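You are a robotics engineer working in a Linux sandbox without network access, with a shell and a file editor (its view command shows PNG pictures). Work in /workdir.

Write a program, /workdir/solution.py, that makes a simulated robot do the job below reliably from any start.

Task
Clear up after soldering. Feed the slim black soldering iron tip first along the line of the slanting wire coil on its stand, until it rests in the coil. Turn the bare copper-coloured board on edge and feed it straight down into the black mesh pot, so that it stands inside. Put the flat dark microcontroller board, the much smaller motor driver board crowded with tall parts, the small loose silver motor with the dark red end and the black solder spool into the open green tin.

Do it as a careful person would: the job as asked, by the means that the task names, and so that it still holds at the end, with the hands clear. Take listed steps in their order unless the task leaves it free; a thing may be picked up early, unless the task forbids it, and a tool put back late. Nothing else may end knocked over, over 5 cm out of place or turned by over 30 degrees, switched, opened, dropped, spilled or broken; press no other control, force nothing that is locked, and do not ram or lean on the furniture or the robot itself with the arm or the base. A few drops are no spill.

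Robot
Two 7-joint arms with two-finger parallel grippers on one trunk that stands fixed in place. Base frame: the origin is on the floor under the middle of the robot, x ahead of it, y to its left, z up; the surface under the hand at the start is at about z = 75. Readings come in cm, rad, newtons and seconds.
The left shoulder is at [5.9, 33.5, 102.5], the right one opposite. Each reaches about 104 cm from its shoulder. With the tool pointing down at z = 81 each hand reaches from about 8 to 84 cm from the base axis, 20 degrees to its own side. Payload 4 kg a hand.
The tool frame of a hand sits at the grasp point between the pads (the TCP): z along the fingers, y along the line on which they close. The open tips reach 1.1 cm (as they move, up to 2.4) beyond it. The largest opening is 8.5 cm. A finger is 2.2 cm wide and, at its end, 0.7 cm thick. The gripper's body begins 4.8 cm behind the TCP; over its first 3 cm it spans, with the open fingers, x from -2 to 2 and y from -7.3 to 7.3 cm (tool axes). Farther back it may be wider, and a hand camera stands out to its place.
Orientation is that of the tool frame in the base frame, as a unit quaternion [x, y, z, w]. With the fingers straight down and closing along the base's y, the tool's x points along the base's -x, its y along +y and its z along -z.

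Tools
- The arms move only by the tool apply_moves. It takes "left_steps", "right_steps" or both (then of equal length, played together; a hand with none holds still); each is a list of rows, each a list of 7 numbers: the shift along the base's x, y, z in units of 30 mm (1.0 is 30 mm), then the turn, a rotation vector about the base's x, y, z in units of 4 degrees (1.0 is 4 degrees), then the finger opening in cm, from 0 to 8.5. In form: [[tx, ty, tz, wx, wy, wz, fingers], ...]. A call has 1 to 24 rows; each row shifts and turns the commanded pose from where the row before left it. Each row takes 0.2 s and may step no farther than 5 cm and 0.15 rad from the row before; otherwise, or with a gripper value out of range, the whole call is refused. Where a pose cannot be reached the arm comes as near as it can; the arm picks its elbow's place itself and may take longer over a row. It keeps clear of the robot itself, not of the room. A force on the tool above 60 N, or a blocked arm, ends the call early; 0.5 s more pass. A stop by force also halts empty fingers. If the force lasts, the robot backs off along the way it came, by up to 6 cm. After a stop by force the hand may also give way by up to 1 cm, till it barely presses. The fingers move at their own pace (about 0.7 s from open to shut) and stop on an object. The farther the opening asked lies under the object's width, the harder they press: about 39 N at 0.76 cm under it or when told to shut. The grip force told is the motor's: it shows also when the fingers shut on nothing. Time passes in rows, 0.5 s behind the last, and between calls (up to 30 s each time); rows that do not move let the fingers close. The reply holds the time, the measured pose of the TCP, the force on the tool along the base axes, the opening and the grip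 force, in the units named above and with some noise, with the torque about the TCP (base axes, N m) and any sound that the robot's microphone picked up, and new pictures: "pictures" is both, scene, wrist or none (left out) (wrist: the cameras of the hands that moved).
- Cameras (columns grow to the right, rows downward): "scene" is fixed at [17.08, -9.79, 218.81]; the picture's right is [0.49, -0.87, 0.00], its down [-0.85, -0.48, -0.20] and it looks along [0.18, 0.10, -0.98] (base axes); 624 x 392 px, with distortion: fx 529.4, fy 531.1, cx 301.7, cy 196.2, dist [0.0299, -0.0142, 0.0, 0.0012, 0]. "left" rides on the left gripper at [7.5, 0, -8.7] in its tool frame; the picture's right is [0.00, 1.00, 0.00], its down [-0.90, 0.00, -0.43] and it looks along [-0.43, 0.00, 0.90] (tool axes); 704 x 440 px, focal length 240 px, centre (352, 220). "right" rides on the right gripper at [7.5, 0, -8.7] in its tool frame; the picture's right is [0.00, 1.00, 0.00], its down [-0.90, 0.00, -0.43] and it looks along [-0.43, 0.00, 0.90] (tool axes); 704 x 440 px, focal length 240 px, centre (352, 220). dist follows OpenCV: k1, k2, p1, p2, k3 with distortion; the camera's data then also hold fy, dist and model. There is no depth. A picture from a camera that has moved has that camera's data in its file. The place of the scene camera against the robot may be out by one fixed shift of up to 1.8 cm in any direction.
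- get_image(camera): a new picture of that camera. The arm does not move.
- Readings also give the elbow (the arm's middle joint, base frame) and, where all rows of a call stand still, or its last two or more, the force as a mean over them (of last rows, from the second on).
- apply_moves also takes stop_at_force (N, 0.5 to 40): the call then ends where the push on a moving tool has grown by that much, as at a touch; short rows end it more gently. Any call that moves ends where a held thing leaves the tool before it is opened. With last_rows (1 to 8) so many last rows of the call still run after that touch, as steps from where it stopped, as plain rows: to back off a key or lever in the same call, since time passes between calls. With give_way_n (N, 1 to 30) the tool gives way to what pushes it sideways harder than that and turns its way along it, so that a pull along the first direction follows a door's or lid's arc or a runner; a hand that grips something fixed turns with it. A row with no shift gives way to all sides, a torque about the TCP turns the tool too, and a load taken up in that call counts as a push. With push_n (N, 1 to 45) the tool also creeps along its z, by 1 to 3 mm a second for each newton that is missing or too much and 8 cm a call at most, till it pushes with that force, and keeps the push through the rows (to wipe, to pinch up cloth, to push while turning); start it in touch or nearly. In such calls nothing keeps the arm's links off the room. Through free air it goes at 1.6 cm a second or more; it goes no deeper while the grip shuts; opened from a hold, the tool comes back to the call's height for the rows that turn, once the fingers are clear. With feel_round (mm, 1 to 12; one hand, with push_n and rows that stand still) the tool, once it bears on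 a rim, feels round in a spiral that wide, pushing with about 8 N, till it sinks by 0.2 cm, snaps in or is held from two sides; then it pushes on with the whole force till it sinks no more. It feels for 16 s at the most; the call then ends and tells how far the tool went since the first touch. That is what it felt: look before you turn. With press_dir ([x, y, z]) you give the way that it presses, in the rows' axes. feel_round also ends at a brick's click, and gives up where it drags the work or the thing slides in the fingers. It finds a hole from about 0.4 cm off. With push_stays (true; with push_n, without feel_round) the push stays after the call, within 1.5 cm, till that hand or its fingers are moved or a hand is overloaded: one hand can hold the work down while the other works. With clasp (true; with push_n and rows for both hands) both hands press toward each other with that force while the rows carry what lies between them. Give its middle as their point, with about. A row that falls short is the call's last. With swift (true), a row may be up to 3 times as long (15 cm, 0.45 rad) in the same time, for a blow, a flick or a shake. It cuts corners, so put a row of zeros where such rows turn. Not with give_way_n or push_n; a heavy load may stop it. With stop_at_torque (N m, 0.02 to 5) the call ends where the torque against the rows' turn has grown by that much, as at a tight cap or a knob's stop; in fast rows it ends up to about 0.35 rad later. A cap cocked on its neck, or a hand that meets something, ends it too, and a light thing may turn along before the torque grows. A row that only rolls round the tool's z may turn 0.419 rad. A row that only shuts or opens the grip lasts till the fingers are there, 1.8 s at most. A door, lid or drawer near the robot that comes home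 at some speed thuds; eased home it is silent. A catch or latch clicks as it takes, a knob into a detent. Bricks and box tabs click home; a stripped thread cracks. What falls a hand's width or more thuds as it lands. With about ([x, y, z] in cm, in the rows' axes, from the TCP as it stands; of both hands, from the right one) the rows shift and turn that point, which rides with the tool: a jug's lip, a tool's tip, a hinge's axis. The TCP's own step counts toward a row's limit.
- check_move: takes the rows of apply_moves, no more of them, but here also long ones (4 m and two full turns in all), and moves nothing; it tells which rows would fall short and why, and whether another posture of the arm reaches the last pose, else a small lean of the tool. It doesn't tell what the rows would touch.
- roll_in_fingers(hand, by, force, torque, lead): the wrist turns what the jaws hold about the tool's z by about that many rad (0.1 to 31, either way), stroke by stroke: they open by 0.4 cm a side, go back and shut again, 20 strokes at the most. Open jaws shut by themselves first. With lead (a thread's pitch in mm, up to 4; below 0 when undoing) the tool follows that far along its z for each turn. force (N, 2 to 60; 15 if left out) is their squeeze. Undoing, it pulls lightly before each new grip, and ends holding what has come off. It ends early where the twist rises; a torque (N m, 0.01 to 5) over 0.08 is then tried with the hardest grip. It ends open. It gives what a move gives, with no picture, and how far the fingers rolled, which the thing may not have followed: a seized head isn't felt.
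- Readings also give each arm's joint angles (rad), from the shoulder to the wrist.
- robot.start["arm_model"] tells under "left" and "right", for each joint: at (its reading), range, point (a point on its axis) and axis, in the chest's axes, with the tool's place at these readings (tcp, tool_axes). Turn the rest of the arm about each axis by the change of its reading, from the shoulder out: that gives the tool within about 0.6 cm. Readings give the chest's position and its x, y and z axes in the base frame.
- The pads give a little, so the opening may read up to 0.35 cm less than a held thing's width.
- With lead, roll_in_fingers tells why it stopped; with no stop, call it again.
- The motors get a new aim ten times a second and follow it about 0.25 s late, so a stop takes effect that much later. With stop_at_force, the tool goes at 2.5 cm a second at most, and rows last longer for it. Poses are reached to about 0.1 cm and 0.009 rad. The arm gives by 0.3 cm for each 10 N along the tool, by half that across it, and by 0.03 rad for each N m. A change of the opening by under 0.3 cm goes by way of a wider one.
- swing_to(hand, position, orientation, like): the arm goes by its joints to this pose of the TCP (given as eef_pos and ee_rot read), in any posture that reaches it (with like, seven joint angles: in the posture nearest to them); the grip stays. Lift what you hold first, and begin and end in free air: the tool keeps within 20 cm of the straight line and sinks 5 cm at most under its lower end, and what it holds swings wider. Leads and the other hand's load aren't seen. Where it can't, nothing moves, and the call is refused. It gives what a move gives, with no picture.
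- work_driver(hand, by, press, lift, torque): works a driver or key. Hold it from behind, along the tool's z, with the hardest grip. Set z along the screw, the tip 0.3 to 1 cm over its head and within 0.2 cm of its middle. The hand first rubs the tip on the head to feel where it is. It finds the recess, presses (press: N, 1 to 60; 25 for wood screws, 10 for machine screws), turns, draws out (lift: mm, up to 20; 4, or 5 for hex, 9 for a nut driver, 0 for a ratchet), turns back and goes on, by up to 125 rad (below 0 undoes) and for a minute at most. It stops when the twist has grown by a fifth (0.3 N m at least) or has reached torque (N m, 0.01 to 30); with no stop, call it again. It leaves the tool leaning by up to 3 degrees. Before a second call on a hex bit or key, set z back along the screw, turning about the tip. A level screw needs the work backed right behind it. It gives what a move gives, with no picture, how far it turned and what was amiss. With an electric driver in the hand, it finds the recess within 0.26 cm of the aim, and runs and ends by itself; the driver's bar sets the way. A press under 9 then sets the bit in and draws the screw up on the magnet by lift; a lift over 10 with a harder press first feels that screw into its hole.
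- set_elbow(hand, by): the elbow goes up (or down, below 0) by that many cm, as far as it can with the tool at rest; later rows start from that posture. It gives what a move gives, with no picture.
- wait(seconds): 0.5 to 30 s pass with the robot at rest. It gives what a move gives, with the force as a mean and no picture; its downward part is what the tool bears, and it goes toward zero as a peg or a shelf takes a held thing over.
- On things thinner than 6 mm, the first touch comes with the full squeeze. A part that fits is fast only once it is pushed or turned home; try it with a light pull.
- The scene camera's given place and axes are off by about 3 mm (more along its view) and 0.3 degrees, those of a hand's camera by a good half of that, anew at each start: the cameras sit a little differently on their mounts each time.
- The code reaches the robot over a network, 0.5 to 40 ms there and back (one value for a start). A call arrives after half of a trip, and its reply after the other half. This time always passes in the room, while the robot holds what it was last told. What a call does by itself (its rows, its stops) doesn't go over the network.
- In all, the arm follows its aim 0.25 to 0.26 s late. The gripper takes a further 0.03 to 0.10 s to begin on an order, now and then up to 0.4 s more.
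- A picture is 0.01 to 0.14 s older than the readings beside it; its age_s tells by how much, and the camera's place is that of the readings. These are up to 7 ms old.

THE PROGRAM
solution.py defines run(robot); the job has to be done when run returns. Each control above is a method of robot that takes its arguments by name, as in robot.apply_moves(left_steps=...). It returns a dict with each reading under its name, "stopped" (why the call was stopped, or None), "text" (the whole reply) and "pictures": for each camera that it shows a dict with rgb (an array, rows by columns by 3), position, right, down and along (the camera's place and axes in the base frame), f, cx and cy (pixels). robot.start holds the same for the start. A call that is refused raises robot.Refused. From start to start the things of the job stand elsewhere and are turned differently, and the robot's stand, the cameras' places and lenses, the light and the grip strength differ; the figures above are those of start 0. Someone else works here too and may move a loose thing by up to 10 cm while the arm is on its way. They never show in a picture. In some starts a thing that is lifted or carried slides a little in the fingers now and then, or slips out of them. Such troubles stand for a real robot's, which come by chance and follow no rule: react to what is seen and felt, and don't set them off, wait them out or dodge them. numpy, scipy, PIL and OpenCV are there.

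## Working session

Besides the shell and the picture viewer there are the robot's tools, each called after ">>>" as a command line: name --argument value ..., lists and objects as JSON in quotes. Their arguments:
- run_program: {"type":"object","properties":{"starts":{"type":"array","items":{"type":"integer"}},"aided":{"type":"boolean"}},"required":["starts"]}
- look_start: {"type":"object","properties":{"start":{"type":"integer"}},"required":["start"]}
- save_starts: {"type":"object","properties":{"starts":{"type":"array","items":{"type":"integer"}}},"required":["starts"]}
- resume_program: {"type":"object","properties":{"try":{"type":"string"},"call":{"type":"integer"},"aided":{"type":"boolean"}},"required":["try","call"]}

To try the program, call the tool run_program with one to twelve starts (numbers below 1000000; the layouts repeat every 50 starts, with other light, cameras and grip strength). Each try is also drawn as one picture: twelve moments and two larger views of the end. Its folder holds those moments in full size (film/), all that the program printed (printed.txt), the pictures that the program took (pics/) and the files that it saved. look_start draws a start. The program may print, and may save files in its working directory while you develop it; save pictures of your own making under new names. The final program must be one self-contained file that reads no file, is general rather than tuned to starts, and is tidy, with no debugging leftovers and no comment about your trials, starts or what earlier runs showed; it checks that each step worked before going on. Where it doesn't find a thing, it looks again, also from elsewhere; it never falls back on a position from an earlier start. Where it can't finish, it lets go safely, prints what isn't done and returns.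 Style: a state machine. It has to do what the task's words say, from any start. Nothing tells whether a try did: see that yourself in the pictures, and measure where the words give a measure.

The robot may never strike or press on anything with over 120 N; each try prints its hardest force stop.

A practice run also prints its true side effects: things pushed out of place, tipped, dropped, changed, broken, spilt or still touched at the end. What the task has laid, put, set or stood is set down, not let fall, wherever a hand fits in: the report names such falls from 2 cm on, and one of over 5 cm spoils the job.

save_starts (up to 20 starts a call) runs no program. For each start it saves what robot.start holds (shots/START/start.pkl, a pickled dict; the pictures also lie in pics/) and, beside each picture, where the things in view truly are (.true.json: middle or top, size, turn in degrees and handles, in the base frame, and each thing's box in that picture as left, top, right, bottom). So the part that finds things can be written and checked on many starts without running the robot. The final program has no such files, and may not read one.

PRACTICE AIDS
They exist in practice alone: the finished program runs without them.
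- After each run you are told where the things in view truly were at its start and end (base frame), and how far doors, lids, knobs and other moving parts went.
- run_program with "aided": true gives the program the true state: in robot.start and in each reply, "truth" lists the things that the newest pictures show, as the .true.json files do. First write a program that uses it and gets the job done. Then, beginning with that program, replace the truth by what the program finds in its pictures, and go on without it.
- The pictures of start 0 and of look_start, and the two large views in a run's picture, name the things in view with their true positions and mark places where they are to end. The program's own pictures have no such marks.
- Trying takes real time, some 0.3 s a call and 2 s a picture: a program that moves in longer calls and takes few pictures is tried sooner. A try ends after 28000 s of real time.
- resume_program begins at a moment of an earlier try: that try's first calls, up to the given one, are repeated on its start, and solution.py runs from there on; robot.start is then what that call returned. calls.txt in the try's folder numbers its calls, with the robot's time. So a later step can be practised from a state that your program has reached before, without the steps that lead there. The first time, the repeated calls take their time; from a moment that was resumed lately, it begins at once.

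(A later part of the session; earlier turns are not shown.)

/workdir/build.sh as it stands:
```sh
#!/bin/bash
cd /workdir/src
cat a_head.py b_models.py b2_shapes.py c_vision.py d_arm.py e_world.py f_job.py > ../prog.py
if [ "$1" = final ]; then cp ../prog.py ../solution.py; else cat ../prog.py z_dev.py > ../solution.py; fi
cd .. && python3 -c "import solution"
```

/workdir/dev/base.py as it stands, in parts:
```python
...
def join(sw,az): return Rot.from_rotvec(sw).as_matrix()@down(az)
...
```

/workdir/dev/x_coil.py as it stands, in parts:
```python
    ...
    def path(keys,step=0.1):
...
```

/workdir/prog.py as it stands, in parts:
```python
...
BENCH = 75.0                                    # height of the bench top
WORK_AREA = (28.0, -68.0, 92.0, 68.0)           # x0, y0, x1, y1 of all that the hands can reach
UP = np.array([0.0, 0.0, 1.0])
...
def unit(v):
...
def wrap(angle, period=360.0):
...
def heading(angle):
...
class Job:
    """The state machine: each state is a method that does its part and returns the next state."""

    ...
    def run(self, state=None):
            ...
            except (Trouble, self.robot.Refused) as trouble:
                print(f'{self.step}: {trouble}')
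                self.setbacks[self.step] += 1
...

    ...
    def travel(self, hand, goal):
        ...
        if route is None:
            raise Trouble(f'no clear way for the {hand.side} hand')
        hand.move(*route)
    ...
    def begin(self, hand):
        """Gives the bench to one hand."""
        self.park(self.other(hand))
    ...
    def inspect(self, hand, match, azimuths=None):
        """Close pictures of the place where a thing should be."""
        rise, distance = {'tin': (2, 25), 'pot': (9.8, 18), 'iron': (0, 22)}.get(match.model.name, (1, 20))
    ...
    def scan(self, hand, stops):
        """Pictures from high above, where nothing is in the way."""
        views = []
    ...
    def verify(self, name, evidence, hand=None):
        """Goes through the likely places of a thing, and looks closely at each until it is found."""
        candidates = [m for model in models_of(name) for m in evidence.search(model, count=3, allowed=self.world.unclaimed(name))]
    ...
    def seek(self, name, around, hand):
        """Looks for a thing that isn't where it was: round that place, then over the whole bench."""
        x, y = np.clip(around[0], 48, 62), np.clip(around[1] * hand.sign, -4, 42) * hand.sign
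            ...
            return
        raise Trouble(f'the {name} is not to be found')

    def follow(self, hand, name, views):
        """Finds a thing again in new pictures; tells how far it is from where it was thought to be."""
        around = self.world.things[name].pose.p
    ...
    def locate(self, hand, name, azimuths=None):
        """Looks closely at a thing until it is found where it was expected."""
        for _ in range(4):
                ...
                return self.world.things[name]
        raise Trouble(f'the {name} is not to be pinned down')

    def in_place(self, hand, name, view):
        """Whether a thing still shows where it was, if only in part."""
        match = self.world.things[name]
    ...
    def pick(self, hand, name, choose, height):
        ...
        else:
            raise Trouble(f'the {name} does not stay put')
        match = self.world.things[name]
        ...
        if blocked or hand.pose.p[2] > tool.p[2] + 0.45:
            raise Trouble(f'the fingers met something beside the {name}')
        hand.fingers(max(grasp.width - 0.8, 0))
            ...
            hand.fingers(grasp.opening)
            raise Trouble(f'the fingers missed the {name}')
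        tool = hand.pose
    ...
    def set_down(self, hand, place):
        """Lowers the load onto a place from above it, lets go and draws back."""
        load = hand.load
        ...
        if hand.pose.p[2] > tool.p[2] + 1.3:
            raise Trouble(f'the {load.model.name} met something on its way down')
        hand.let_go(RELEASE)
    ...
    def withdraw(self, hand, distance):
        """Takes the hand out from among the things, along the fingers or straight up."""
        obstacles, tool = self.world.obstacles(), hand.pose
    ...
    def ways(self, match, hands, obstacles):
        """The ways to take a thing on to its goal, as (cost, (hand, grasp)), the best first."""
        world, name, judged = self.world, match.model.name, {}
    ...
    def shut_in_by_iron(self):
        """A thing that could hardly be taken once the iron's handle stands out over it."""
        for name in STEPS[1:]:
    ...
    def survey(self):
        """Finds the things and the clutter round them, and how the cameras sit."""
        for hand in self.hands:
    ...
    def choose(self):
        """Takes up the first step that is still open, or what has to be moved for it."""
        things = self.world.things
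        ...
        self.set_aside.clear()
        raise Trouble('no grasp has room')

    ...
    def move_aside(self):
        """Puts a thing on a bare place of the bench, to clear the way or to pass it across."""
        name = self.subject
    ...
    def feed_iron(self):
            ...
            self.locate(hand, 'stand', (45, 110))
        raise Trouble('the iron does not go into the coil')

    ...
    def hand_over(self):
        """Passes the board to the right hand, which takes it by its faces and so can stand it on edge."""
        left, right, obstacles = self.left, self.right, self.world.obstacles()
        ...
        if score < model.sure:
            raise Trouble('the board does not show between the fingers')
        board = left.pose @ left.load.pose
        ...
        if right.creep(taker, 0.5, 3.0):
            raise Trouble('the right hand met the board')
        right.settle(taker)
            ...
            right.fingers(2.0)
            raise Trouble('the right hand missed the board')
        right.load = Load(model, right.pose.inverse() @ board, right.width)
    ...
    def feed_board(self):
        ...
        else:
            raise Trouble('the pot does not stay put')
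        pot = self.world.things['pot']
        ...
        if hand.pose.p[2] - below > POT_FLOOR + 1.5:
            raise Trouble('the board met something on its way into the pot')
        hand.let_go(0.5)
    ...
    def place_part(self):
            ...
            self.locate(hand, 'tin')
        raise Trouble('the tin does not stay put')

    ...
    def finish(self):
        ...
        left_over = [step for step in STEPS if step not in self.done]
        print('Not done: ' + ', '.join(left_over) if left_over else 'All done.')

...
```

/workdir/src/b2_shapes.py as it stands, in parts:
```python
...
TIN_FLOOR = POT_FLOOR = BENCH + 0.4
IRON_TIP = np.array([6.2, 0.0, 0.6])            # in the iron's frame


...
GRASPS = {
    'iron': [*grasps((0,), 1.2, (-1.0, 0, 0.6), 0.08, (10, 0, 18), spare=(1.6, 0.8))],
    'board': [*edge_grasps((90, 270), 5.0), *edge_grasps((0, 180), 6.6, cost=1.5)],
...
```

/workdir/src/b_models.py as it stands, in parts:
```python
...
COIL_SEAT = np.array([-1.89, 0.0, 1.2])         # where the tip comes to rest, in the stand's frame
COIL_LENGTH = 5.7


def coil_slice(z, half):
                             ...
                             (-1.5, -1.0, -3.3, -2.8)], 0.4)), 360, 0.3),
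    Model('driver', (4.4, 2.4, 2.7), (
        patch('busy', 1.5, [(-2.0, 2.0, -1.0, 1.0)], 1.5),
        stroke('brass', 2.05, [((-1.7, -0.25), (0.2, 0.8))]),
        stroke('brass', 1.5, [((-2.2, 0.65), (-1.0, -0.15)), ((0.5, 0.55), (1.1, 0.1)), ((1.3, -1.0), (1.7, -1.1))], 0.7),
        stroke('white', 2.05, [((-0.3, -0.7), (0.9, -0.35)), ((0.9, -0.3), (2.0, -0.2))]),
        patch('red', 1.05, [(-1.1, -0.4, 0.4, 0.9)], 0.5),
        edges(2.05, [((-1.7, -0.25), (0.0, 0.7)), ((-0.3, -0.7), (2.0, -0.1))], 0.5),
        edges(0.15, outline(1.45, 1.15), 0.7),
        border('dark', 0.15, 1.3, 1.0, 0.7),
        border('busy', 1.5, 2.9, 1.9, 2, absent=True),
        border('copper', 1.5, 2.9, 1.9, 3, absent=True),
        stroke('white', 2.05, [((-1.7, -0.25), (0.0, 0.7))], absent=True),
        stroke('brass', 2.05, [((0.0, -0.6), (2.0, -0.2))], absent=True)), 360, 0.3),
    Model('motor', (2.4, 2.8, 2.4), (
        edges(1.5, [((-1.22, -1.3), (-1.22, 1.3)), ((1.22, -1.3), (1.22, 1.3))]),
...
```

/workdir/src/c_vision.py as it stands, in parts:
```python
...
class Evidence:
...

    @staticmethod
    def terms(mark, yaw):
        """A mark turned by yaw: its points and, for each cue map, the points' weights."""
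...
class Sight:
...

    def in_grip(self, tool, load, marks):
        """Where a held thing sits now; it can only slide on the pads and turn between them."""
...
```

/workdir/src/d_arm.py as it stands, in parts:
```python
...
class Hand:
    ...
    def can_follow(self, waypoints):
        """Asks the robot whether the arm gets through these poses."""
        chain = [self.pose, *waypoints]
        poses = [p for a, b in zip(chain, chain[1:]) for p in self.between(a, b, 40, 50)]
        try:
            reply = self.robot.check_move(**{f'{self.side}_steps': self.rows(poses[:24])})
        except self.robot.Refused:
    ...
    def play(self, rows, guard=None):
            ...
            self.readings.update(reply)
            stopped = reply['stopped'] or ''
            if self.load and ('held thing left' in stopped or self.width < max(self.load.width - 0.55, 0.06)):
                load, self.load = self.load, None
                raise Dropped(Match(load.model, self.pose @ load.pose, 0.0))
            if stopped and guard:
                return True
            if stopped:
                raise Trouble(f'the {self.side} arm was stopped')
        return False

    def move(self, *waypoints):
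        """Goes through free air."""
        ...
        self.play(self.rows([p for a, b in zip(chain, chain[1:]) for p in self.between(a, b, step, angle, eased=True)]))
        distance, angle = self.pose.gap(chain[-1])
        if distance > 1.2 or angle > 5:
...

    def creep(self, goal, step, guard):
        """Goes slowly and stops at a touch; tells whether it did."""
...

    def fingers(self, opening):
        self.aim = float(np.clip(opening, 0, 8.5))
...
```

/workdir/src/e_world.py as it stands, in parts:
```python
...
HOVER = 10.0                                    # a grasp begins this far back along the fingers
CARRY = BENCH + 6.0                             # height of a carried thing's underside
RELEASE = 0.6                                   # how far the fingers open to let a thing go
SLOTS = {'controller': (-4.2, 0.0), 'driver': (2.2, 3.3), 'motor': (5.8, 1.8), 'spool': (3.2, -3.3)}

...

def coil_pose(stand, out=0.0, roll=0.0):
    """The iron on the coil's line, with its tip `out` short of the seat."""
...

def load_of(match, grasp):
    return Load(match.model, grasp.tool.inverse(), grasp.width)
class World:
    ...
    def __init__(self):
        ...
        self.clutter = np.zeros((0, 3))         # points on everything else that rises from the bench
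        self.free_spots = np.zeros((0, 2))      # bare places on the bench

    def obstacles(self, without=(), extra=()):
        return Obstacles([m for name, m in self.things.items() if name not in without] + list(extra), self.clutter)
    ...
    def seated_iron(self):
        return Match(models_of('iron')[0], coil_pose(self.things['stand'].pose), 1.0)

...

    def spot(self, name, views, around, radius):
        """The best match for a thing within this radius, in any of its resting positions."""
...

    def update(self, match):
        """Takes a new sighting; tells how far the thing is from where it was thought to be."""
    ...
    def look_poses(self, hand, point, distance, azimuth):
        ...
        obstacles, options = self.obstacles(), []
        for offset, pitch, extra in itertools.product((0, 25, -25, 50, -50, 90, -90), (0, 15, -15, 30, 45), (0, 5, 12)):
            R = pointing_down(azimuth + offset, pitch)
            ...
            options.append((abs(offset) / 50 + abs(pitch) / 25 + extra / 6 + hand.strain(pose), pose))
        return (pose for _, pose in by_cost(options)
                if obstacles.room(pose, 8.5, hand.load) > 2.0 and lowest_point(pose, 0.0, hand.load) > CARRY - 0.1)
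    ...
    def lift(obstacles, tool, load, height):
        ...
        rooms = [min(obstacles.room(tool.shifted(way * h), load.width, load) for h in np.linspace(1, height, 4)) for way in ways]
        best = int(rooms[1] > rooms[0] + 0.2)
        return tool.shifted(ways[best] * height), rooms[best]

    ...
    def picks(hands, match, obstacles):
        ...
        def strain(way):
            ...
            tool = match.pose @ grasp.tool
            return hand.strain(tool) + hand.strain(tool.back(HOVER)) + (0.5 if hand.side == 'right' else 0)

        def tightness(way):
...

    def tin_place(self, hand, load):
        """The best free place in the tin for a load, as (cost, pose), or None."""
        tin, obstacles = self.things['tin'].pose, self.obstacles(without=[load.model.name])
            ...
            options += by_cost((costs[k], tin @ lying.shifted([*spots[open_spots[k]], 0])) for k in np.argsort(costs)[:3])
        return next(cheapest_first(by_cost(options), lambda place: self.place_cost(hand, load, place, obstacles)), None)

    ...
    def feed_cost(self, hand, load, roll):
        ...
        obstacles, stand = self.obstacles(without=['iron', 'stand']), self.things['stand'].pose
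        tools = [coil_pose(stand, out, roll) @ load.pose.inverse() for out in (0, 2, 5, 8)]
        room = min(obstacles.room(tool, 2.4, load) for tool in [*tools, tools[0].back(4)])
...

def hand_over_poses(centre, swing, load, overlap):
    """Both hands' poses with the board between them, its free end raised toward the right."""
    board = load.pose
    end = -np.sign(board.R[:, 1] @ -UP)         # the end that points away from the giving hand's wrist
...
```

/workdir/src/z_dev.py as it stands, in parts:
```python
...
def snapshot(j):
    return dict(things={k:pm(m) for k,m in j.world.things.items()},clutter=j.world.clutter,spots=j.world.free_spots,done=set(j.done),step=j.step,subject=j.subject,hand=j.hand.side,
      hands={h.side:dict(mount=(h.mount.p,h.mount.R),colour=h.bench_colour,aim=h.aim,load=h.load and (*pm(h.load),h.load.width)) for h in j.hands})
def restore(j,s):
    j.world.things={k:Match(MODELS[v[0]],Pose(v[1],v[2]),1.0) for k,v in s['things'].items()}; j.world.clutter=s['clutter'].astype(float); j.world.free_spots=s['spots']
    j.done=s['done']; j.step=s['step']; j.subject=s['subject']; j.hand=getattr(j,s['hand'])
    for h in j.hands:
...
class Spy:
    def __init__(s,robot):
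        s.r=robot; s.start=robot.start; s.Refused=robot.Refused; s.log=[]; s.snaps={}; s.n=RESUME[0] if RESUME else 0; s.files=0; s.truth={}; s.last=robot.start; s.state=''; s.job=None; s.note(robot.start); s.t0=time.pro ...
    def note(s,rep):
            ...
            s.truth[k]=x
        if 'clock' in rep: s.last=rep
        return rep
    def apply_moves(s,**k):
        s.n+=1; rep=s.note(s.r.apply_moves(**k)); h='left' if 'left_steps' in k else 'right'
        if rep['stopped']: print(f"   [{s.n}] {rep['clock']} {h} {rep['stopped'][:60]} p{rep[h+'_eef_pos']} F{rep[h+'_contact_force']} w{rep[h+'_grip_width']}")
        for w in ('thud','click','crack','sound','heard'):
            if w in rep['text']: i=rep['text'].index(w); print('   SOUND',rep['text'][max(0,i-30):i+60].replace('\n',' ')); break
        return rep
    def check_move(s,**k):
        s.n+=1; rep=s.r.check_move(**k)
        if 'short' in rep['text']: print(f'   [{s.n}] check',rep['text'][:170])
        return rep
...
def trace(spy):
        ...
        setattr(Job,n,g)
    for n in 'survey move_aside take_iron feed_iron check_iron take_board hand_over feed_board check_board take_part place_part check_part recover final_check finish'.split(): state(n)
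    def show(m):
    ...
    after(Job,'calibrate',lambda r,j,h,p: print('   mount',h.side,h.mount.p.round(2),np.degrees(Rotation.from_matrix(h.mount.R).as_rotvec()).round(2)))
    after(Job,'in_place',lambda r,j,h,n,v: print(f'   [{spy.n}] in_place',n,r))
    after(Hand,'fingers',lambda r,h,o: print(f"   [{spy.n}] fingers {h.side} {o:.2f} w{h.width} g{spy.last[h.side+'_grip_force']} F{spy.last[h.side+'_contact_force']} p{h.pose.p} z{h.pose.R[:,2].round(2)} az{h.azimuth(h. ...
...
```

View /workdir/v/a.png

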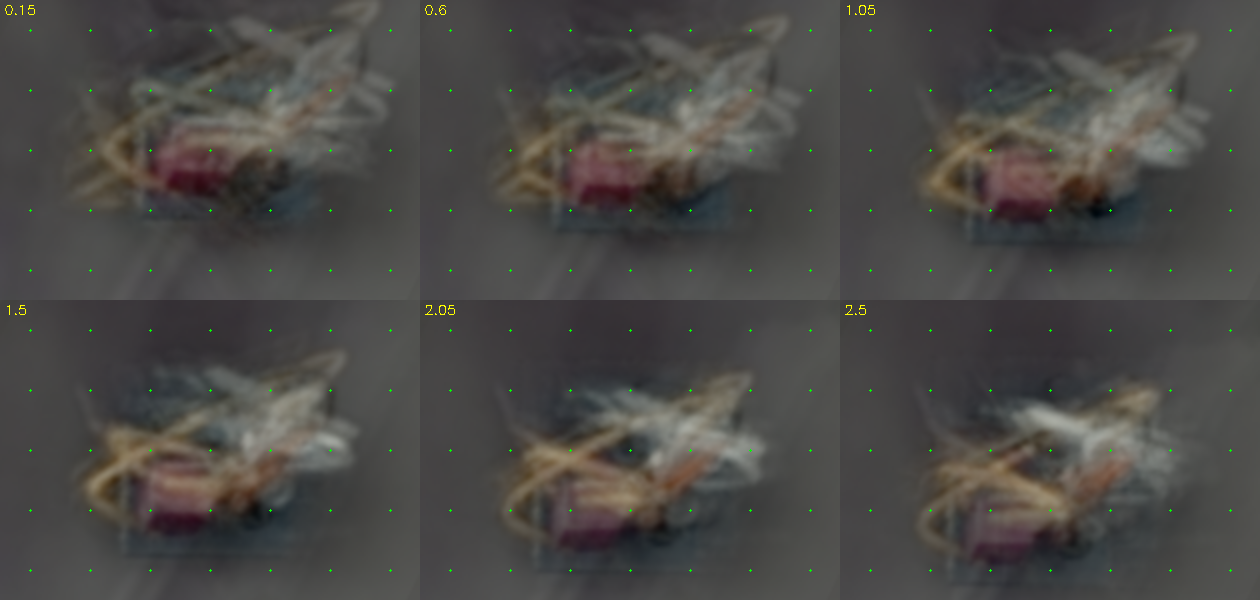

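```bash
cd /workdir; python3 - <<'EOF'
from tools.ed import *
between('b_models.py',"    Model('driver'","    Model('motor'","""    Model('driver', (4.4, 2.4, 2.7), (
        patch('busy', 1.5, [(-1.8, 1.9, -0.9, 0.9)], 1.5),
        stroke('brass', 2.05, [((-1.7, -0.25), (0.2, 0.8))]),
        stroke('brass', 1.5, [((-2.0, 0.65), (-0.8, -0.2)), ((0.3, 0.7), (1.0, 0.1)), ((1.3, -1.0), (1.7, -1.3))], 0.7),
        stroke('white', 2.05, [((-0.3, -0.7), (0.9, -0.35)), ((0.9, -0.3), (2.0, -0.1))]),
        patch('red', 1.05, [(-1.0, -0.2, 0.3, 0.9)], 0.7),
        edges(2.05, [((-1.7, -0.25), (0.0, 0.7)), ((-0.3, -0.7), (2.0, -0.1))], 0.5),
        edges(0.3, [((-1.2, y), (1.5, y)) for y in (-1.15, 1.2)] + [((x, -1.1), (x, 1.1)) for x in (-1.27, 1.6)]),
        border('busy', 1.5, 2.9, 1.9, 2, absent=True),
        border('copper', 1.5, 2.9, 1.9, 3, absent=True),
        patch('copper', 1.5, [(-1.8, 1.9, -0.9, 0.9)], 2, absent=True),
        stroke('white', 2.05, [((-1.7, -0.25), (0.0, 0.7))], absent=True),
        stroke('brass', 2.05, [((0.0, -0.6), (2.0, -0.2))], absent=True)), 360, 0.3),
""")
EOF
./build.sh; A="014_start2 014_start9 014_start21"; B="014_start33 015_start0 015_start2"; N=pot,stand,iron,controller,driver,motor,spool; (python3 -m tools.g2 $N $A & python3 -m tools.g2 $N $B; wait; python3 -m tools.g3 driver $A $B)
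```

```text
014_start2 | pot 0.58 e0.48,0 F0.14@75,53 | stand 0.67 e0.50,0 F0.44@79,-48 | iron 0.43 e0.47,0 F0.30@73,-15 | controller 0.46 e0.38,-0 F0.27@78,54 | driver 0.36 e0.27,-3 F0.38@82,-37 | motor 0.79 e0.17,0 F0.31@82,-38 | spool 0.84 e0.27,0 F0.37@78,65 
014_start9 | pot 0.55 e0.16,0 F0.12@71,-58 | stand 0.75 e0.16,-0 F0.33@81,64 | iron 0.51 e0.05,0 F0.27@81,56 | controller 0.48 e0.15,-0 F0.23@48,3 | driver 0.45 e0.15,-3 F0.43@55,43 | motor 0.78 e0.16,-1 F0.25@80,-68 | spool 0.83 e0.06,0 F0.30@57,26 
014_start21 | pot 0.64 e0.13,0 F0.13@76,56 | stand 0.70 e0.15,-0 F0.35@58,45 | iron 0.45 e0.18,0 F0.31@83,-16 | controller 0.49 e0.09,-0 F0.12@56,-21 | driver 0.45 e0.12,0 F0.44@66,49 | motor 0.79 e0.24,-0 F0.26@81,-62 | spool 0.82 e0.23,0 F0.33@67,-7 
014_start33 | pot 0.61 e0.07,0 F0.16@78,-63 | stand 0.68 e0.20,0 F0.33@74,57 | iron 0.43 e0.16,1 F0.29@75,49 | controller 0.42 e0.26,1 F0.30@83,49 | driver 0.41 e0.42,-0 F0.38@42,17 | motor 0.74 e0.31,-0 F0.31@82,47 | spool 0.79 e0.24,0 F0.41@82,61 
015_start0 | pot 0.54 e0.18,0 F0.14@86,39 | stand 0.60 e0.17,-0 F0.52@88,-37 | iron 0.30 e0.39,-2 F0.34@83,52 | controller 0.40 e0.23,1 F0.22@81,51 | driver 0.40 e0.28,-0 F0.40@84,49 | motor 0.55 e0.10,-1 F0.32@85,48 | spool 0.72 e0.32,0 F0.45@84,39 
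015_start2 | pot 0.58 e0.08,0 F0.14@92,-56 | stand 0.63 e0.00,-0 F0.52@88,-46 | iron 0.33 e0.21,1 F0.32@88,47 | controller 0.41 e0.03,0 F0.23@80,51 | driver 0.36 e0.17,-2 F0.39@40,49 | motor 0.73 e0.45,-2 F0.33@83,48 | spool 0.72 e0.23,0 F0.47@84,39 
014_start2 38:0.56,0.53,-3
014_start9 
014_start21 40:0.60,0.21,-6 41:0.53,0.48,1
014_start33 38:0.63,0.35,-7 39:0.66,0.32,4 40:0.64,0.48,2
015_start0 
015_start2 37:0.60,0.20,-9 40:0.48,0.33,-12 41:0.59,0.18,-11 58:0.61,0.17,-10 68:0.59,0.20,-9 77:0.59,0.16,-11 87:0.59,0.21,-6 95:0.60,0.15,-9 104:0.59,0.18,-11 131:0.54,0.35,-10 132:0.56,0.41,-9
28 score [0.46 0.5  0.59 0.64] err [0.21 0.43 0.53] yaw [ 4.88 10.87 12.44] bias [ 0.02 -0.15]
```

```bash
cd /workdir; cat > tools/g5.py <<'EOF'
from tools.eye import *
Z=np.arange(0.1,2.81,0.15); acc={}; W=0
for r in ('014_start2','014_start9','014_start21','014_start33','015_start2'):
    L=log(r); seen=[]
    for s in L:
        t=s['truth'].get(TR['driver'])
        if not t: continue
        v=view(s,L); c=np.array(t['centre']); u=v.project(c); d=np.linalg.norm(v.pose.p-c)
        if d>26 or not(150<u[0]<554 and 50<u[1]<260) or (v.pose.p[2]-c[2])/d<0.8 or any(np.linalg.norm(v.pose.p-p)<3 for p in seen): continue
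        seen.append(v.pose.p); W+=1
        for k,z in enumerate(Z):
            pc=20; g=Grid(c[0]-4,c[1]-4,c[0]+4,c[1]+4,pc); im,tr=v.flatten(75+z,g); cu=cue_maps(im,tr,pc); cu['e']=np.hypot(cu['edge'],cu['edge45'])
            for n in ('brass','white','red','blue','dark','busy'):
                acc.setdefault(n,np.zeros((len(Z),80,120)))[k]+=cv2.warpAffine(cu[n].astype(np.float32),cv2.getRotationMatrix2D((4*pc,4*pc),t['yaw'],1),im.shape[:2])[40:120,20:140]
ims=[]; print(W)
for n,a in acc.items():
    a=a/W; top=a.max(0); col=cv2.applyColorMap(np.uint8(Z[a.argmax(0)]/2.8*255),cv2.COLORMAP_JET)[...,::-1]
    im=cv2.resize(np.uint8(col*(top/top.max())[...,None]**2),None,fx=4,fy=4,interpolation=0)
    for x in range(-3,4):
        for y in range(-2,3): cv2.circle(im,(240+80*x,160+80*y),2,(255,255,255),-1)
    ims.append(tag(im,f'{n} {top.max():.2f}'))
for i in range(15): ims[-1][300:,i*32:i*32+32]=cv2.applyColorMap(np.uint8([[i*0.2/2.8*255]]),cv2.COLORMAP_JET)[0,0,::-1]; cv2.putText(ims[-1],f'{i*0.2:.1f}',(i*32+3,315),0,0.4,(0,0,0))
save('v/a.png',mont(ims,3))
EOF
python3 -m tools.g5
```

```text
21
```

View /workdir/v/a.png

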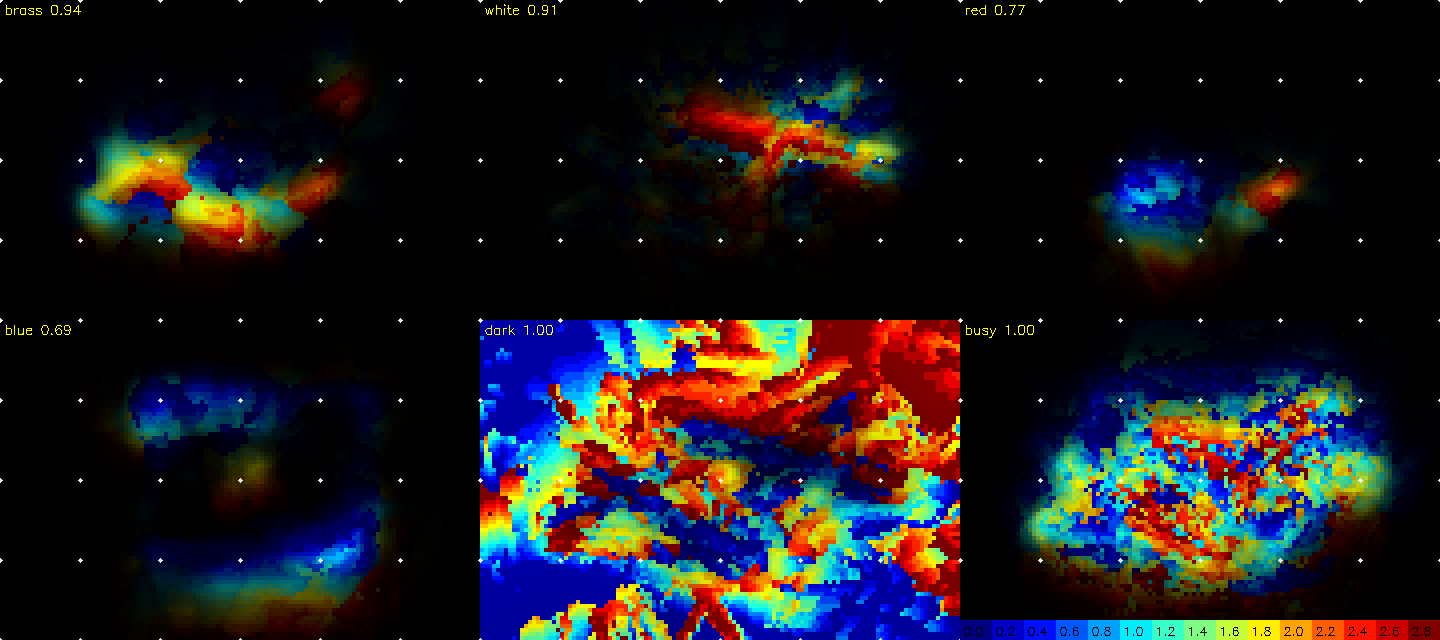

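```bash
cd /workdir; python3 - <<'EOF'
from tools.ed import *
between('b_models.py',"    Model('driver'","    Model('motor'","""    Model('driver', (4.4, 2.4, 2.7), (
        patch('busy', 1.5, [(-1.6, 1.7, -0.8, 0.8)]),
        stroke('brass', 1.5, [((-1.85, 0.6), (-1.25, 0.0))]),
        stroke('brass', 2.05, [((-1.3, 0.0), (0.1, 0.85))]),
        stroke('brass', 2.4, [((0.7, 0.5), (1.1, 0.25)), ((1.2, -0.7), (1.4, -0.9))], 0.7),
        stroke('white', 2.4, [((-0.3, -0.55), (1.4, 0.0)), ((0.3, 0.2), (0.55, -0.25))]),
        stroke('white', 1.5, [((1.6, -0.1), (2.0, -0.1))], 0.5),
        patch('red', 0.65, [(-0.9, -0.3, 0.25, 0.6)], 0.7),
        patch('blue', 0.3, [(-1.1, 0.0, -1.1, -0.75), (0.0, 1.5, 0.9, 1.15)]),
        edges(0.3, [((-1.2, y), (1.5, y)) for y in (-1.2, 1.2)], 0.5),
        border('busy', 1.5, 2.9, 1.9, 2, absent=True),
        border('copper', 1.5, 2.9, 1.9, 3, absent=True),
        stroke('white', 2.05, [((-1.3, 0.0), (0.0, 0.8))], absent=True),
        stroke('brass', 2.4, [((-0.1, -0.5), (0.9, -0.2))], absent=True)), 360, 0.3),
""")
EOF
./build.sh; A="014_start2 014_start9 014_start21"; B="014_start33 015_start0 015_start2"; N=driver; (python3 -m tools.g2 $N $A & python3 -m tools.g2 $N $B; wait; python3 -m tools.g3 driver $A $B)
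```

```text
014_start2 | driver 0.46 e0.33,0 F0.36@40,49 
014_start9 | driver 0.58 e0.10,-1 F0.31@55,43 
014_start21 | driver 0.53 e0.06,-4 F0.33@66,49 
014_start33 | driver 0.54 e0.27,-1 F0.30@42,17 
015_start0 | driver 0.51 e0.09,1 F0.44@84,49 
015_start2 | driver 0.46 e0.04,-3 F0.37@89,-26 
014_start2 38:0.76,0.39,-3 40:0.78,0.40,-2
014_start9 
014_start21 
014_start33 39:0.71,0.38,-0 40:0.74,0.36,0
015_start0 
015_start2 40:0.38,1.04,-29F 67:0.18,1.60,-48F 68:0.71,0.31,2 76:0.21,1.29,-47F 86:0.14,1.36,-66F 94:0.16,1.52,-60F 103:0.18,1.47,-54F
33 score [0.14 0.19 0.7  0.77] err [0.24 1.34 1.6 ] yaw [ 2.06 48.01 66.28] bias [ 0.08 -0.08]
```

```bash
cd /workdir; cat > /tmp/t.py <<'EOF'
import sys; sys.path.insert(0,'/workdir')
from prog import *
ring=np.vstack([np.column_stack([circle(3.72,0.05),np.full(len(circle(3.72,0.05)),z)]) for z in np.arange(84.8,78,-0.2)])
O=Obstacles([],ring); n=np.array([0,1.,0])
def R(l): return turn(np.cross(n,UP),l)@pointing_down(0)
for ov in (0.8,1.0,1.2):
  for d,l1,l2,op in ((1.15,6,18,1.0),(1.15,7,16,0.9),(1.0,6,15,0.8),(1.3,8,18,0.9),(0.8,4,12,0.8)):
    below=tip_reach(0.16)+6.6-ov
    B=Pose(np.array([0,d,75.4])-R(l1)[:,2]*below,R(l1)); tips=B.apply([0,0,tip_reach(op)])
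    ct=d+(6.6-ov)*np.tan(np.radians(2.5))+op/2-0.08+0.15
    C=Pose(np.array([0,ct,tips[2]+0.1])-R(l2)[:,2]*tip_reach(op),R(l2))
    print(ov,d,l1,l2,op,'rooms',[round(x,2) for x in (O.room(B,0.2),O.room(B,op),O.room(Pose((B.p+C.p)/2,R((l1+l2)/2)),op),O.room(C,op),O.room(C.back(1),op))],'gap',round(op-0.16-(ov-0.1)*np.tan(np.radians(l2+4)),2),'lean',round(np.degrees(np.arcsin((2.755-d)/6.6)),1))
EOF
python3 /tmp/t.py
```

```text
0.8 1.15 6 18 1.0 rooms [0.5, 0.22, 0.23, 0.0, 0.37] gap 0.56 lean 14.1
0.8 1.15 7 16 0.9 rooms [0.35, 0.12, 0.28, 0.0, 0.4] gap 0.49 lean 14.1
0.8 1.0 6 15 0.8 rooms [0.4, 0.21, 0.36, 0.0, 0.6] gap 0.4 lean 15.4
0.8 1.3 8 18 0.9 rooms [0.3, 0.05, 0.13, 0.0, 0.33] gap 0.46 lean 12.7
0.8 0.8 4 12 0.8 rooms [0.57, 0.39, 0.45, 0.26, 0.69] gap 0.44 lean 17.2
1.0 1.15 6 18 1.0 rooms [0.46, 0.12, 0.03, 0.0, 0.38] gap 0.48 lean 14.1
1.0 1.15 7 16 0.9 rooms [0.31, 0.02, 0.08, 0.0, 0.41] gap 0.41 lean 14.1
1.0 1.0 6 15 0.8 rooms [0.33, 0.08, 0.19, 0.0, 0.61] gap 0.33 lean 15.4
1.0 1.3 8 18 0.9 rooms [0.29, 0.0, 0.0, 0.0, 0.33] gap 0.38 lean 12.7
1.0 0.8 4 12 0.8 rooms [0.47, 0.24, 0.28, 0.06, 0.69] gap 0.38 lean 17.2
1.2 1.15 6 18 1.0 rooms [0.34, 0.12, 0.0, 0.0, 0.29] gap 0.4 lean 14.1
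1.2 1.15 7 16 0.9 rooms [0.27, 0.02, 0.0, 0.0, 0.41] gap 0.34 lean 14.1
1.2 1.0 6 15 0.8 rooms [0.33, 0.08, 0.0, 0.0, 0.55] gap 0.26 lean 15.4
1.2 1.3 8 18 0.9 rooms [0.19, 0.0, 0.0, 0.0, 0.24] gap 0.3 lean 12.7
1.2 0.8 4 12 0.8 rooms [0.44, 0.2, 0.13, 0.0, 0.7] gap 0.32 lean 17.2
```

```bash
cd /workdir; sed -i 's/tips\[2\]+0.1\]/75.4+6.6-0.35]/; s/ct=d+(6.6-ov)\*/ct=d+6.2*/; s/for d,l1,l2,op in .*/for d,l1,l2,op in ((1.15,5,16,0.8),(1.15,6,18,0.8),(1.0,5,15,0.8),(1.0,4.5,13,0.8),(0.9,4,12,0.8)):/; s/(ov-0.1)\*np.tan/0.5*np.tan/; s/for ov in .*/for ov in (1.0,1.2):/' /tmp/t.py; python3 /tmp/t.py
```

```text
1.0 1.15 5 16 0.8 rooms [0.46, 0.21, 0.44, 0.21, 0.47] gap 0.46 lean 14.1
1.0 1.15 6 18 0.8 rooms [0.46, 0.21, 0.34, 0.07, 0.54] gap 0.44 lean 14.1
1.0 1.0 5 15 0.8 rooms [0.48, 0.23, 0.47, 0.34, 0.58] gap 0.47 lean 15.4
1.0 1.0 4.5 13 0.8 rooms [0.51, 0.26, 0.55, 0.31, 0.52] gap 0.49 lean 15.4
1.0 0.9 4 12 0.8 rooms [0.52, 0.27, 0.54, 0.38, 0.58] gap 0.5 lean 16.3
1.2 1.15 5 16 0.8 rooms [0.41, 0.19, 0.34, 0.21, 0.47] gap 0.46 lean 14.1
1.2 1.15 6 18 0.8 rooms [0.34, 0.21, 0.24, 0.07, 0.54] gap 0.44 lean 14.1
1.2 1.0 5 15 0.8 rooms [0.42, 0.22, 0.41, 0.34, 0.58] gap 0.47 lean 15.4
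1.2 1.0 4.5 13 0.8 rooms [0.41, 0.25, 0.46, 0.31, 0.52] gap 0.49 lean 15.4
1.2 0.9 4 12 0.8 rooms [0.4, 0.26, 0.44, 0.38, 0.58] gap 0.5 lean 16.3
```

```bash
cd /workdir; python3 -c "
from tools.eye import *
L=log('015_start0'); ims=[]
for i in (131,132):
    v=view(L[i],L); S=Sight(v,np.array([56.5,-43.3,80])); im=L[i]['pic']['rgb']; im=(255*(im/255.)**0.6).astype(np.uint8)
    ims+=[im[:340,152:552],np.uint8(255*np.dstack([S.cues['copper'],S.cues['brass'],S.cues['coloured']]))[:340,152:552]]
save('v/a.png',mont(ims,4))
"
```

```text
(no output)
```

View /workdir/v/a.png

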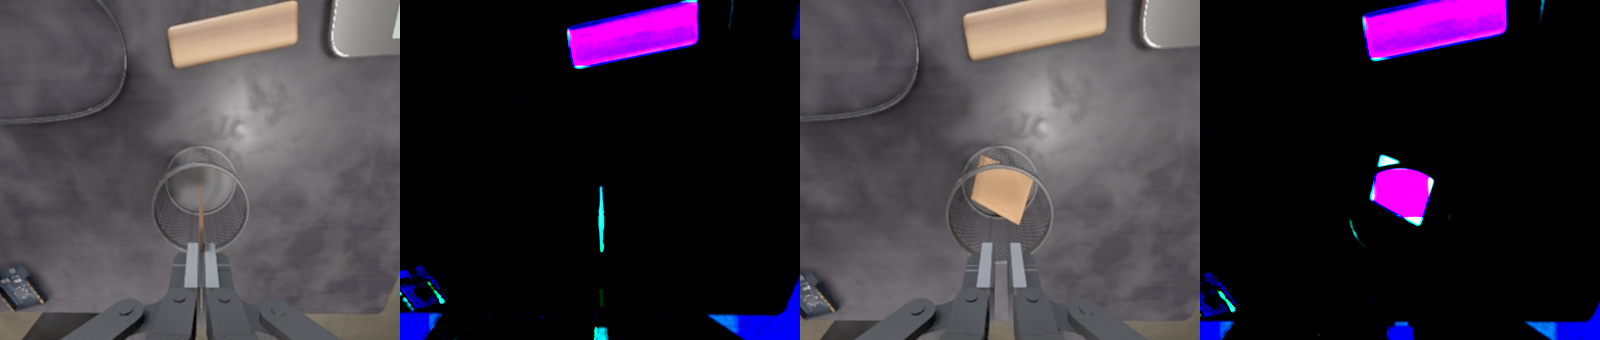

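```bash
cd /workdir; python3 - <<'EOF'
from tools.ed import *
import re
# ---- thresholds
s=open('src/b_models.py').read()
for name,new in dict(tin=0.55,board=0.6,pot=0.33,stand=0.55,iron=0.4,controller=0.36,driver=0.46,motor=0.46,spool=0.55).items():
    i=s.index(f"Model('{name}'"); m=re.compile(r"\)\), (\d+), 0\.\d+").search(s,i); s=s[:m.start()]+f")), {m.group(1)}, {new}"+s[m.end():]
s+='''
# Marks for things that don't lie level. The coil's are in the frame of the iron that rests in it.
COIL_MARKS = (patch('brass', 0.6, [(0.7, 3.3, -0.65, 0.65)]),
              stroke('brass', 0.6, [((0.5, y), (3.5, y)) for y in (-1.1, 1.1)], 2, absent=True),
              stroke('brass', 0.6, [((0.0, -0.6), (0.0, 0.6))], 2, absent=True))
HANDLE_MARKS = (edges(0.6, [((-5.6, 0.62), (-0.2, 0.64))]),
                edges(0.6, [((-5.6, -0.62), (-0.2, -0.64))]),
                edges(0.6, [((-6.25, -0.3), (-6.25, 0.3))], 0.3),
                edges(0.6, [((-5.6, y), (-0.2, y)) for y in (-1.4, 1.4)], absent=True))
SHADED_BOARD_MARKS = (patch('coloured', 0.08, [(-2.3, 2.3, -3.1, 3.1)]),
                      border('coloured', 0.08, 2.2, 3.0),
                      border('coloured', 0.08, 3.0, 4.1, 2, absent=True))
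'''
open('src/b_models.py','w').write(s)

# ---- shapes
sub('b2_shapes.py',"""IRON_TIP = np.array([6.2, 0.0, 0.6])            # in the iron's frame
""","""POT_RIM, POT_RADIUS = BENCH + 9.8, 3.72
SHOULDER = np.array([3.5, 0.0, 0.6])            # where the iron's handle ends, in its frame
TIP_LENGTH = 2.7
""")
sub('b2_shapes.py',"(-1.0, 0, 0.6), 0.08","(-0.9, 0, 0.6), 0.08")

# ---- vision
sub('c_vision.py',"    def in_grip(self",'''    def facing(self, pose):
        """The pose of the iron or its coil, rolled about its line until the marks face the camera."""
        middle = pose.apply(SHOULDER * UP)
        y = unit(np.cross(self.view.pose.p - middle, pose.R[:, 0]))
        R = np.column_stack([pose.R[:, 0], y, np.cross(pose.R[:, 0], y)])
        return Pose(middle - R @ (SHOULDER * UP), R)

    def shift(self, marks, pose):
        """The level shift from this pose at which the marks show best, and how well they do."""
        def score(v):
            return self.score(marks, pose.shifted([*v, 0]))

        best, top = climb(score, np.array(max(itertools.product(np.linspace(-0.8, 0.8, 9), repeat=2), key=score)), 0.1)
        return np.array([*best, 0]), top

    def in_grip(self''')

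# ---- arm
sub('d_arm.py',"""            stopped = reply['stopped'] or ''
            if self.load and ('held thing left' in stopped or self.width < max(self.load.width - 0.55, 0.06)):
                load, self.load = self.load, None
                raise Dropped(Match(load.model, self.pose @ load.pose, 0.0))
            if stopped and guard:
""","""            stopped = reply['stopped'] or ''
            emptied = 'held thing left' in stopped
            if self.load and (emptied or self.width < max(self.load.width - 0.55, 0.06)):
                load, self.load = self.load, None
                raise Dropped(Match(load.model, self.pose @ load.pose, 0.0))
            if emptied:
                break
            if stopped and guard:
""")
between('d_arm.py',"    def move(self","        distance, angle = self.pose.gap(chain[-1])",'''    def path(self, waypoints, step, angle, eased=False):
        chain = [self.pose, *waypoints]
        return [pose for a, b in zip(chain, chain[1:]) for pose in self.between(a, b, step, angle, eased)]

    def move(self, *waypoints):
        """Goes through free air."""
        step, angle = (3.0, 7.0) if self.load else (4.5, 8.0)
        self.play(self.rows(self.path(waypoints, step, angle, eased=True)))
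''')
sub('d_arm.py',"self.pose.gap(chain[-1])","self.pose.gap(waypoints[-1])")
sub('d_arm.py',"""        chain = [self.pose, *waypoints]
        poses = [p for a, b in zip(chain, chain[1:]) for p in self.between(a, b, 40, 50)]
        try:
            reply = self.robot.check_move(**{f'{self.side}_steps': self.rows(poses[:24])})""","""        try:
            reply = self.robot.check_move(**{f'{self.side}_steps': self.rows(self.path(waypoints, 40, 50)[:24])})""")
between('d_arm.py',"    def creep(self","    def fingers(self",'''    def glide(self, *waypoints, step=1.2):
        """Goes gently, close by other things."""
        self.play(self.rows(self.path(waypoints, step, 4.0, eased=True)))

    def creep(self, *waypoints, step, guard):
        """Goes slowly and stops at a touch; tells whether it did."""
        return self.play(self.rows([*self.path(waypoints, step, 2.0), waypoints[-1]]), guard)

''')

# ---- world
sub('e_world.py',"CARRY = BENCH + 6.0 ","CARRY = BENCH + 6.3 ")
between('e_world.py',"def coil_pose(","def load_of(",'''def coil_pose(stand, ahead, rise, tilt, side=0.0, roll=0.0):
    """The iron with its shoulder this far ahead of, above and beside the coil's mouth, and flatter than the coil by `tilt`."""
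    top = turn(COIL_AXIS, roll) @ np.cross(COIL_AXIS, [0, 1, 0])
    R = turn([0, 1, 0], tilt) @ np.column_stack([-COIL_AXIS, np.cross(top, -COIL_AXIS), top])
    return stand @ Pose(COIL_MOUTH + (-ahead, side, rise) - R @ SHOULDER, R)


def leaning_board(pot, azimuth, foot):
    """The board in the pot with its foot this far off the middle, leaning on the wall on that side."""
    reach = np.sqrt(POT_RADIUS ** 2 - 2.5 ** 2)
    lean = np.arcsin((reach - np.clip(foot, -reach, reach)) / 6.6)
    up, across = heading(azimuth) * np.sin(lean) + UP * np.cos(lean), heading(azimuth + 90)
    middle = np.array([*pot.p[:2], POT_FLOOR]) + foot * heading(azimuth) + 3.3 * up
    return Pose(middle, np.column_stack([across, up, np.cross(across, up)]))


def pot_poses(pot, load, azimuth, side):
    """The hand's way with the board: over the pot, down in it, the foot set off the middle, and the top tipped to the wall."""
    upright = pointing_down(azimuth)
    toward = side * upright[:, 1]
    foot = np.array([np.clip(load.pose.p[0], -0.4, 0.4), 0, load.pose.apply(corners(bounds(load.model)))[:, 2].max()])

    def hand(point, offset, z, lean):
        R = turn(np.cross(toward, UP), lean) @ upright
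        return Pose(np.array([*pot.p[:2], z]) + offset * toward - R @ point, R)

    return (hand(foot, 0.2, POT_RIM + 1.5, 0), hand(foot, 0.2, POT_FLOOR + 2.5, 0), hand(foot, 1.0, POT_FLOOR + 0.8, 4.5),
            hand([0, 0, tip_reach(0.8)], 1.75, POT_FLOOR + 6.15, 13.5))


''')
sub('e_world.py',"SLOTS = {","""BEFORE_COIL = (-2.15, 3.05, 0.0)                # ahead, rise and tilt of the iron, see coil_pose
SEATED = (1.8, -2.4, 3.0)
SLOTS = {""")
sub('b_models.py',"COIL_LENGTH = 5.7\n","COIL_LENGTH = 5.7\nCOIL_MOUTH = COIL_SEAT + COIL_LENGTH * COIL_AXIS\n")
sub('e_world.py',"coil_pose(self.things['stand'].pose), 1.0)","coil_pose(self.things['stand'].pose, *SEATED), 1.0)")
sub('e_world.py',"tools = [coil_pose(stand, out, roll) @ load.pose.inverse() for out in (0, 2, 5, 8)]",
 "tools = [coil_pose(stand, *key, roll=roll) @ load.pose.inverse()\n                 for key in ((2.6, -2.4, 2), (1.1, -0.4, 9), (-0.9, 1.2, 9), (-2.9, 4.1, 0))]")
sub('e_world.py',"""        self.free_spots = np.zeros((0, 2))      # bare places on the bench
""","""        self.free_spots = np.zeros((0, 2))      # bare places on the bench
        self.failed = []                        # (hand, tool pose) of grasps that came to nothing
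""")
between('e_world.py',"        for offset, pitch, extra in itertools.product((0, 25","        return (pose for _, pose","""        asides = (0.45, -0.45) if hand.load else (0,)
        for offset, pitch, extra, aside in itertools.product((0, 25, -25, 50, -50, 90, -90), (0, 15, -15, 30, 45), (0, 5, 12), asides):
            R = pointing_down(azimuth + offset, pitch)
            pose = Pose(point - R @ (CAMERA.p + (distance + extra) * unit([-0.16, aside, 1])), R)
            options.append((abs(offset) / 50 + abs(pitch) / 25 + extra / 6 + hand.strain(pose), pose))
""")
sub('e_world.py','''    @staticmethod
    def picks(hands, match, obstacles):''','''    def picks(self, hands, match, obstacles):''')
sub('e_world.py',"""            return hand.strain(tool) + hand.strain(tool.back(HOVER)) + (0.5 if hand.side == 'right' else 0)
""","""            failures = sum(other is hand and tool.gap(pose) @ np.array([1, 0.1]) < 2.2 for other, pose in self.failed)
            return hand.strain(tool) + hand.strain(tool.back(HOVER)) + (0.5 if hand.side == 'right' else 0) + failures
""")
sub('e_world.py',"    def spot(self",'''    def candidates(self, name, evidence, count):
        """The likely places of a thing, the likeliest first; the far side of the bench is less likely."""
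        matches = [m for model in models_of(name) for m in evidence.search(model, count=count, allowed=self.unclaimed(name))]
        ranked = by_cost((-m.score / m.model.sure * min(1, m.seen / 0.8) * (1 - 0.4 * ramp(m.pose.p[0], 74, 88)), m) for m in matches)
        return [match for _, match in ranked if match.score > 0.55 * match.model.sure][:count]

    def spot(self''')
sub('e_world.py',"    def update(self",'''    def covered(self, place, views):
        """Whether something lies on this place of the tin's floor."""
        evidence = Evidence(views, (*(place[:2] - 3), *(place[:2] + 3)), 8)
        plane, points = evidence.plane(TIN_FLOOR + 1), place[:2] + circle(0.8)
        return evidence.grid.sample(plane['green'], points).mean() < 0.6 * evidence.grid.sample(plane['seen'], points).mean()

    def update(self''')
EOF
cat > src/f_job.py <<'EOF'


# ---------------------------------------------------------------- the job

STEPS = ('iron', 'board', *PARTS)
GOALS = {'iron': 'stand', 'board': 'pot', **dict.fromkeys(PARTS, 'tin')}
TRIES = 9                                       # setbacks after which a step is given up
OVERLAP = 1.2                                   # how far the pads reach over the board's faces
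SURVEY_ROWS = ((45, 116, 12, (49, 38, 27, 16, 5)),          # camera x, z, pitch and the stops in y
               (56, 116, 14, (0.5, 10.5, 21.5, 32.5, 43.5, 53)),
               (64, 119, 22, (49, 38, 27, 16, 5)))


class Job:
    """The state machine: each state is a method that does its part and returns the next state."""

    def __init__(self, robot):
        readings = dict(robot.start)
        self.robot = robot
        self.hands = self.left, self.right = Hand(robot, 'left', readings), Hand(robot, 'right', readings)
        self.world = World()
        self.done = set()
        self.setbacks = dict.fromkeys(('survey', *STEPS), 0)
        self.step = 'survey'                    # the step that is under way
        self.subject = None                     # the thing that is being moved for it
        self.hand = self.left                   # the hand that moves it
        self.roll = 0.0                         # of the left hand about the coil's line
        self.lost = None                        # where a thing was when it left the fingers
        self.set_aside = set()
        self.reviews = 0

    def run(self, state=None):
        state = state or self.survey
        while state:
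            try:
                state = state()
            except (Trouble, self.robot.Refused) as trouble:
                print(f'{self.step}: {trouble}')
                self.setbacks[self.step] += 1
                if isinstance(trouble, Dropped):
                    self.lost = trouble.match
                state = self.recover if self.setbacks[self.step] < TRIES + 4 else self.finish

    # ------------------------------------------------------------ moving and looking

    def travel(self, hand, goal):
        self.first_reached(hand, [goal])

    def first_reached(self, hand, options, goal_of=lambda option: option):
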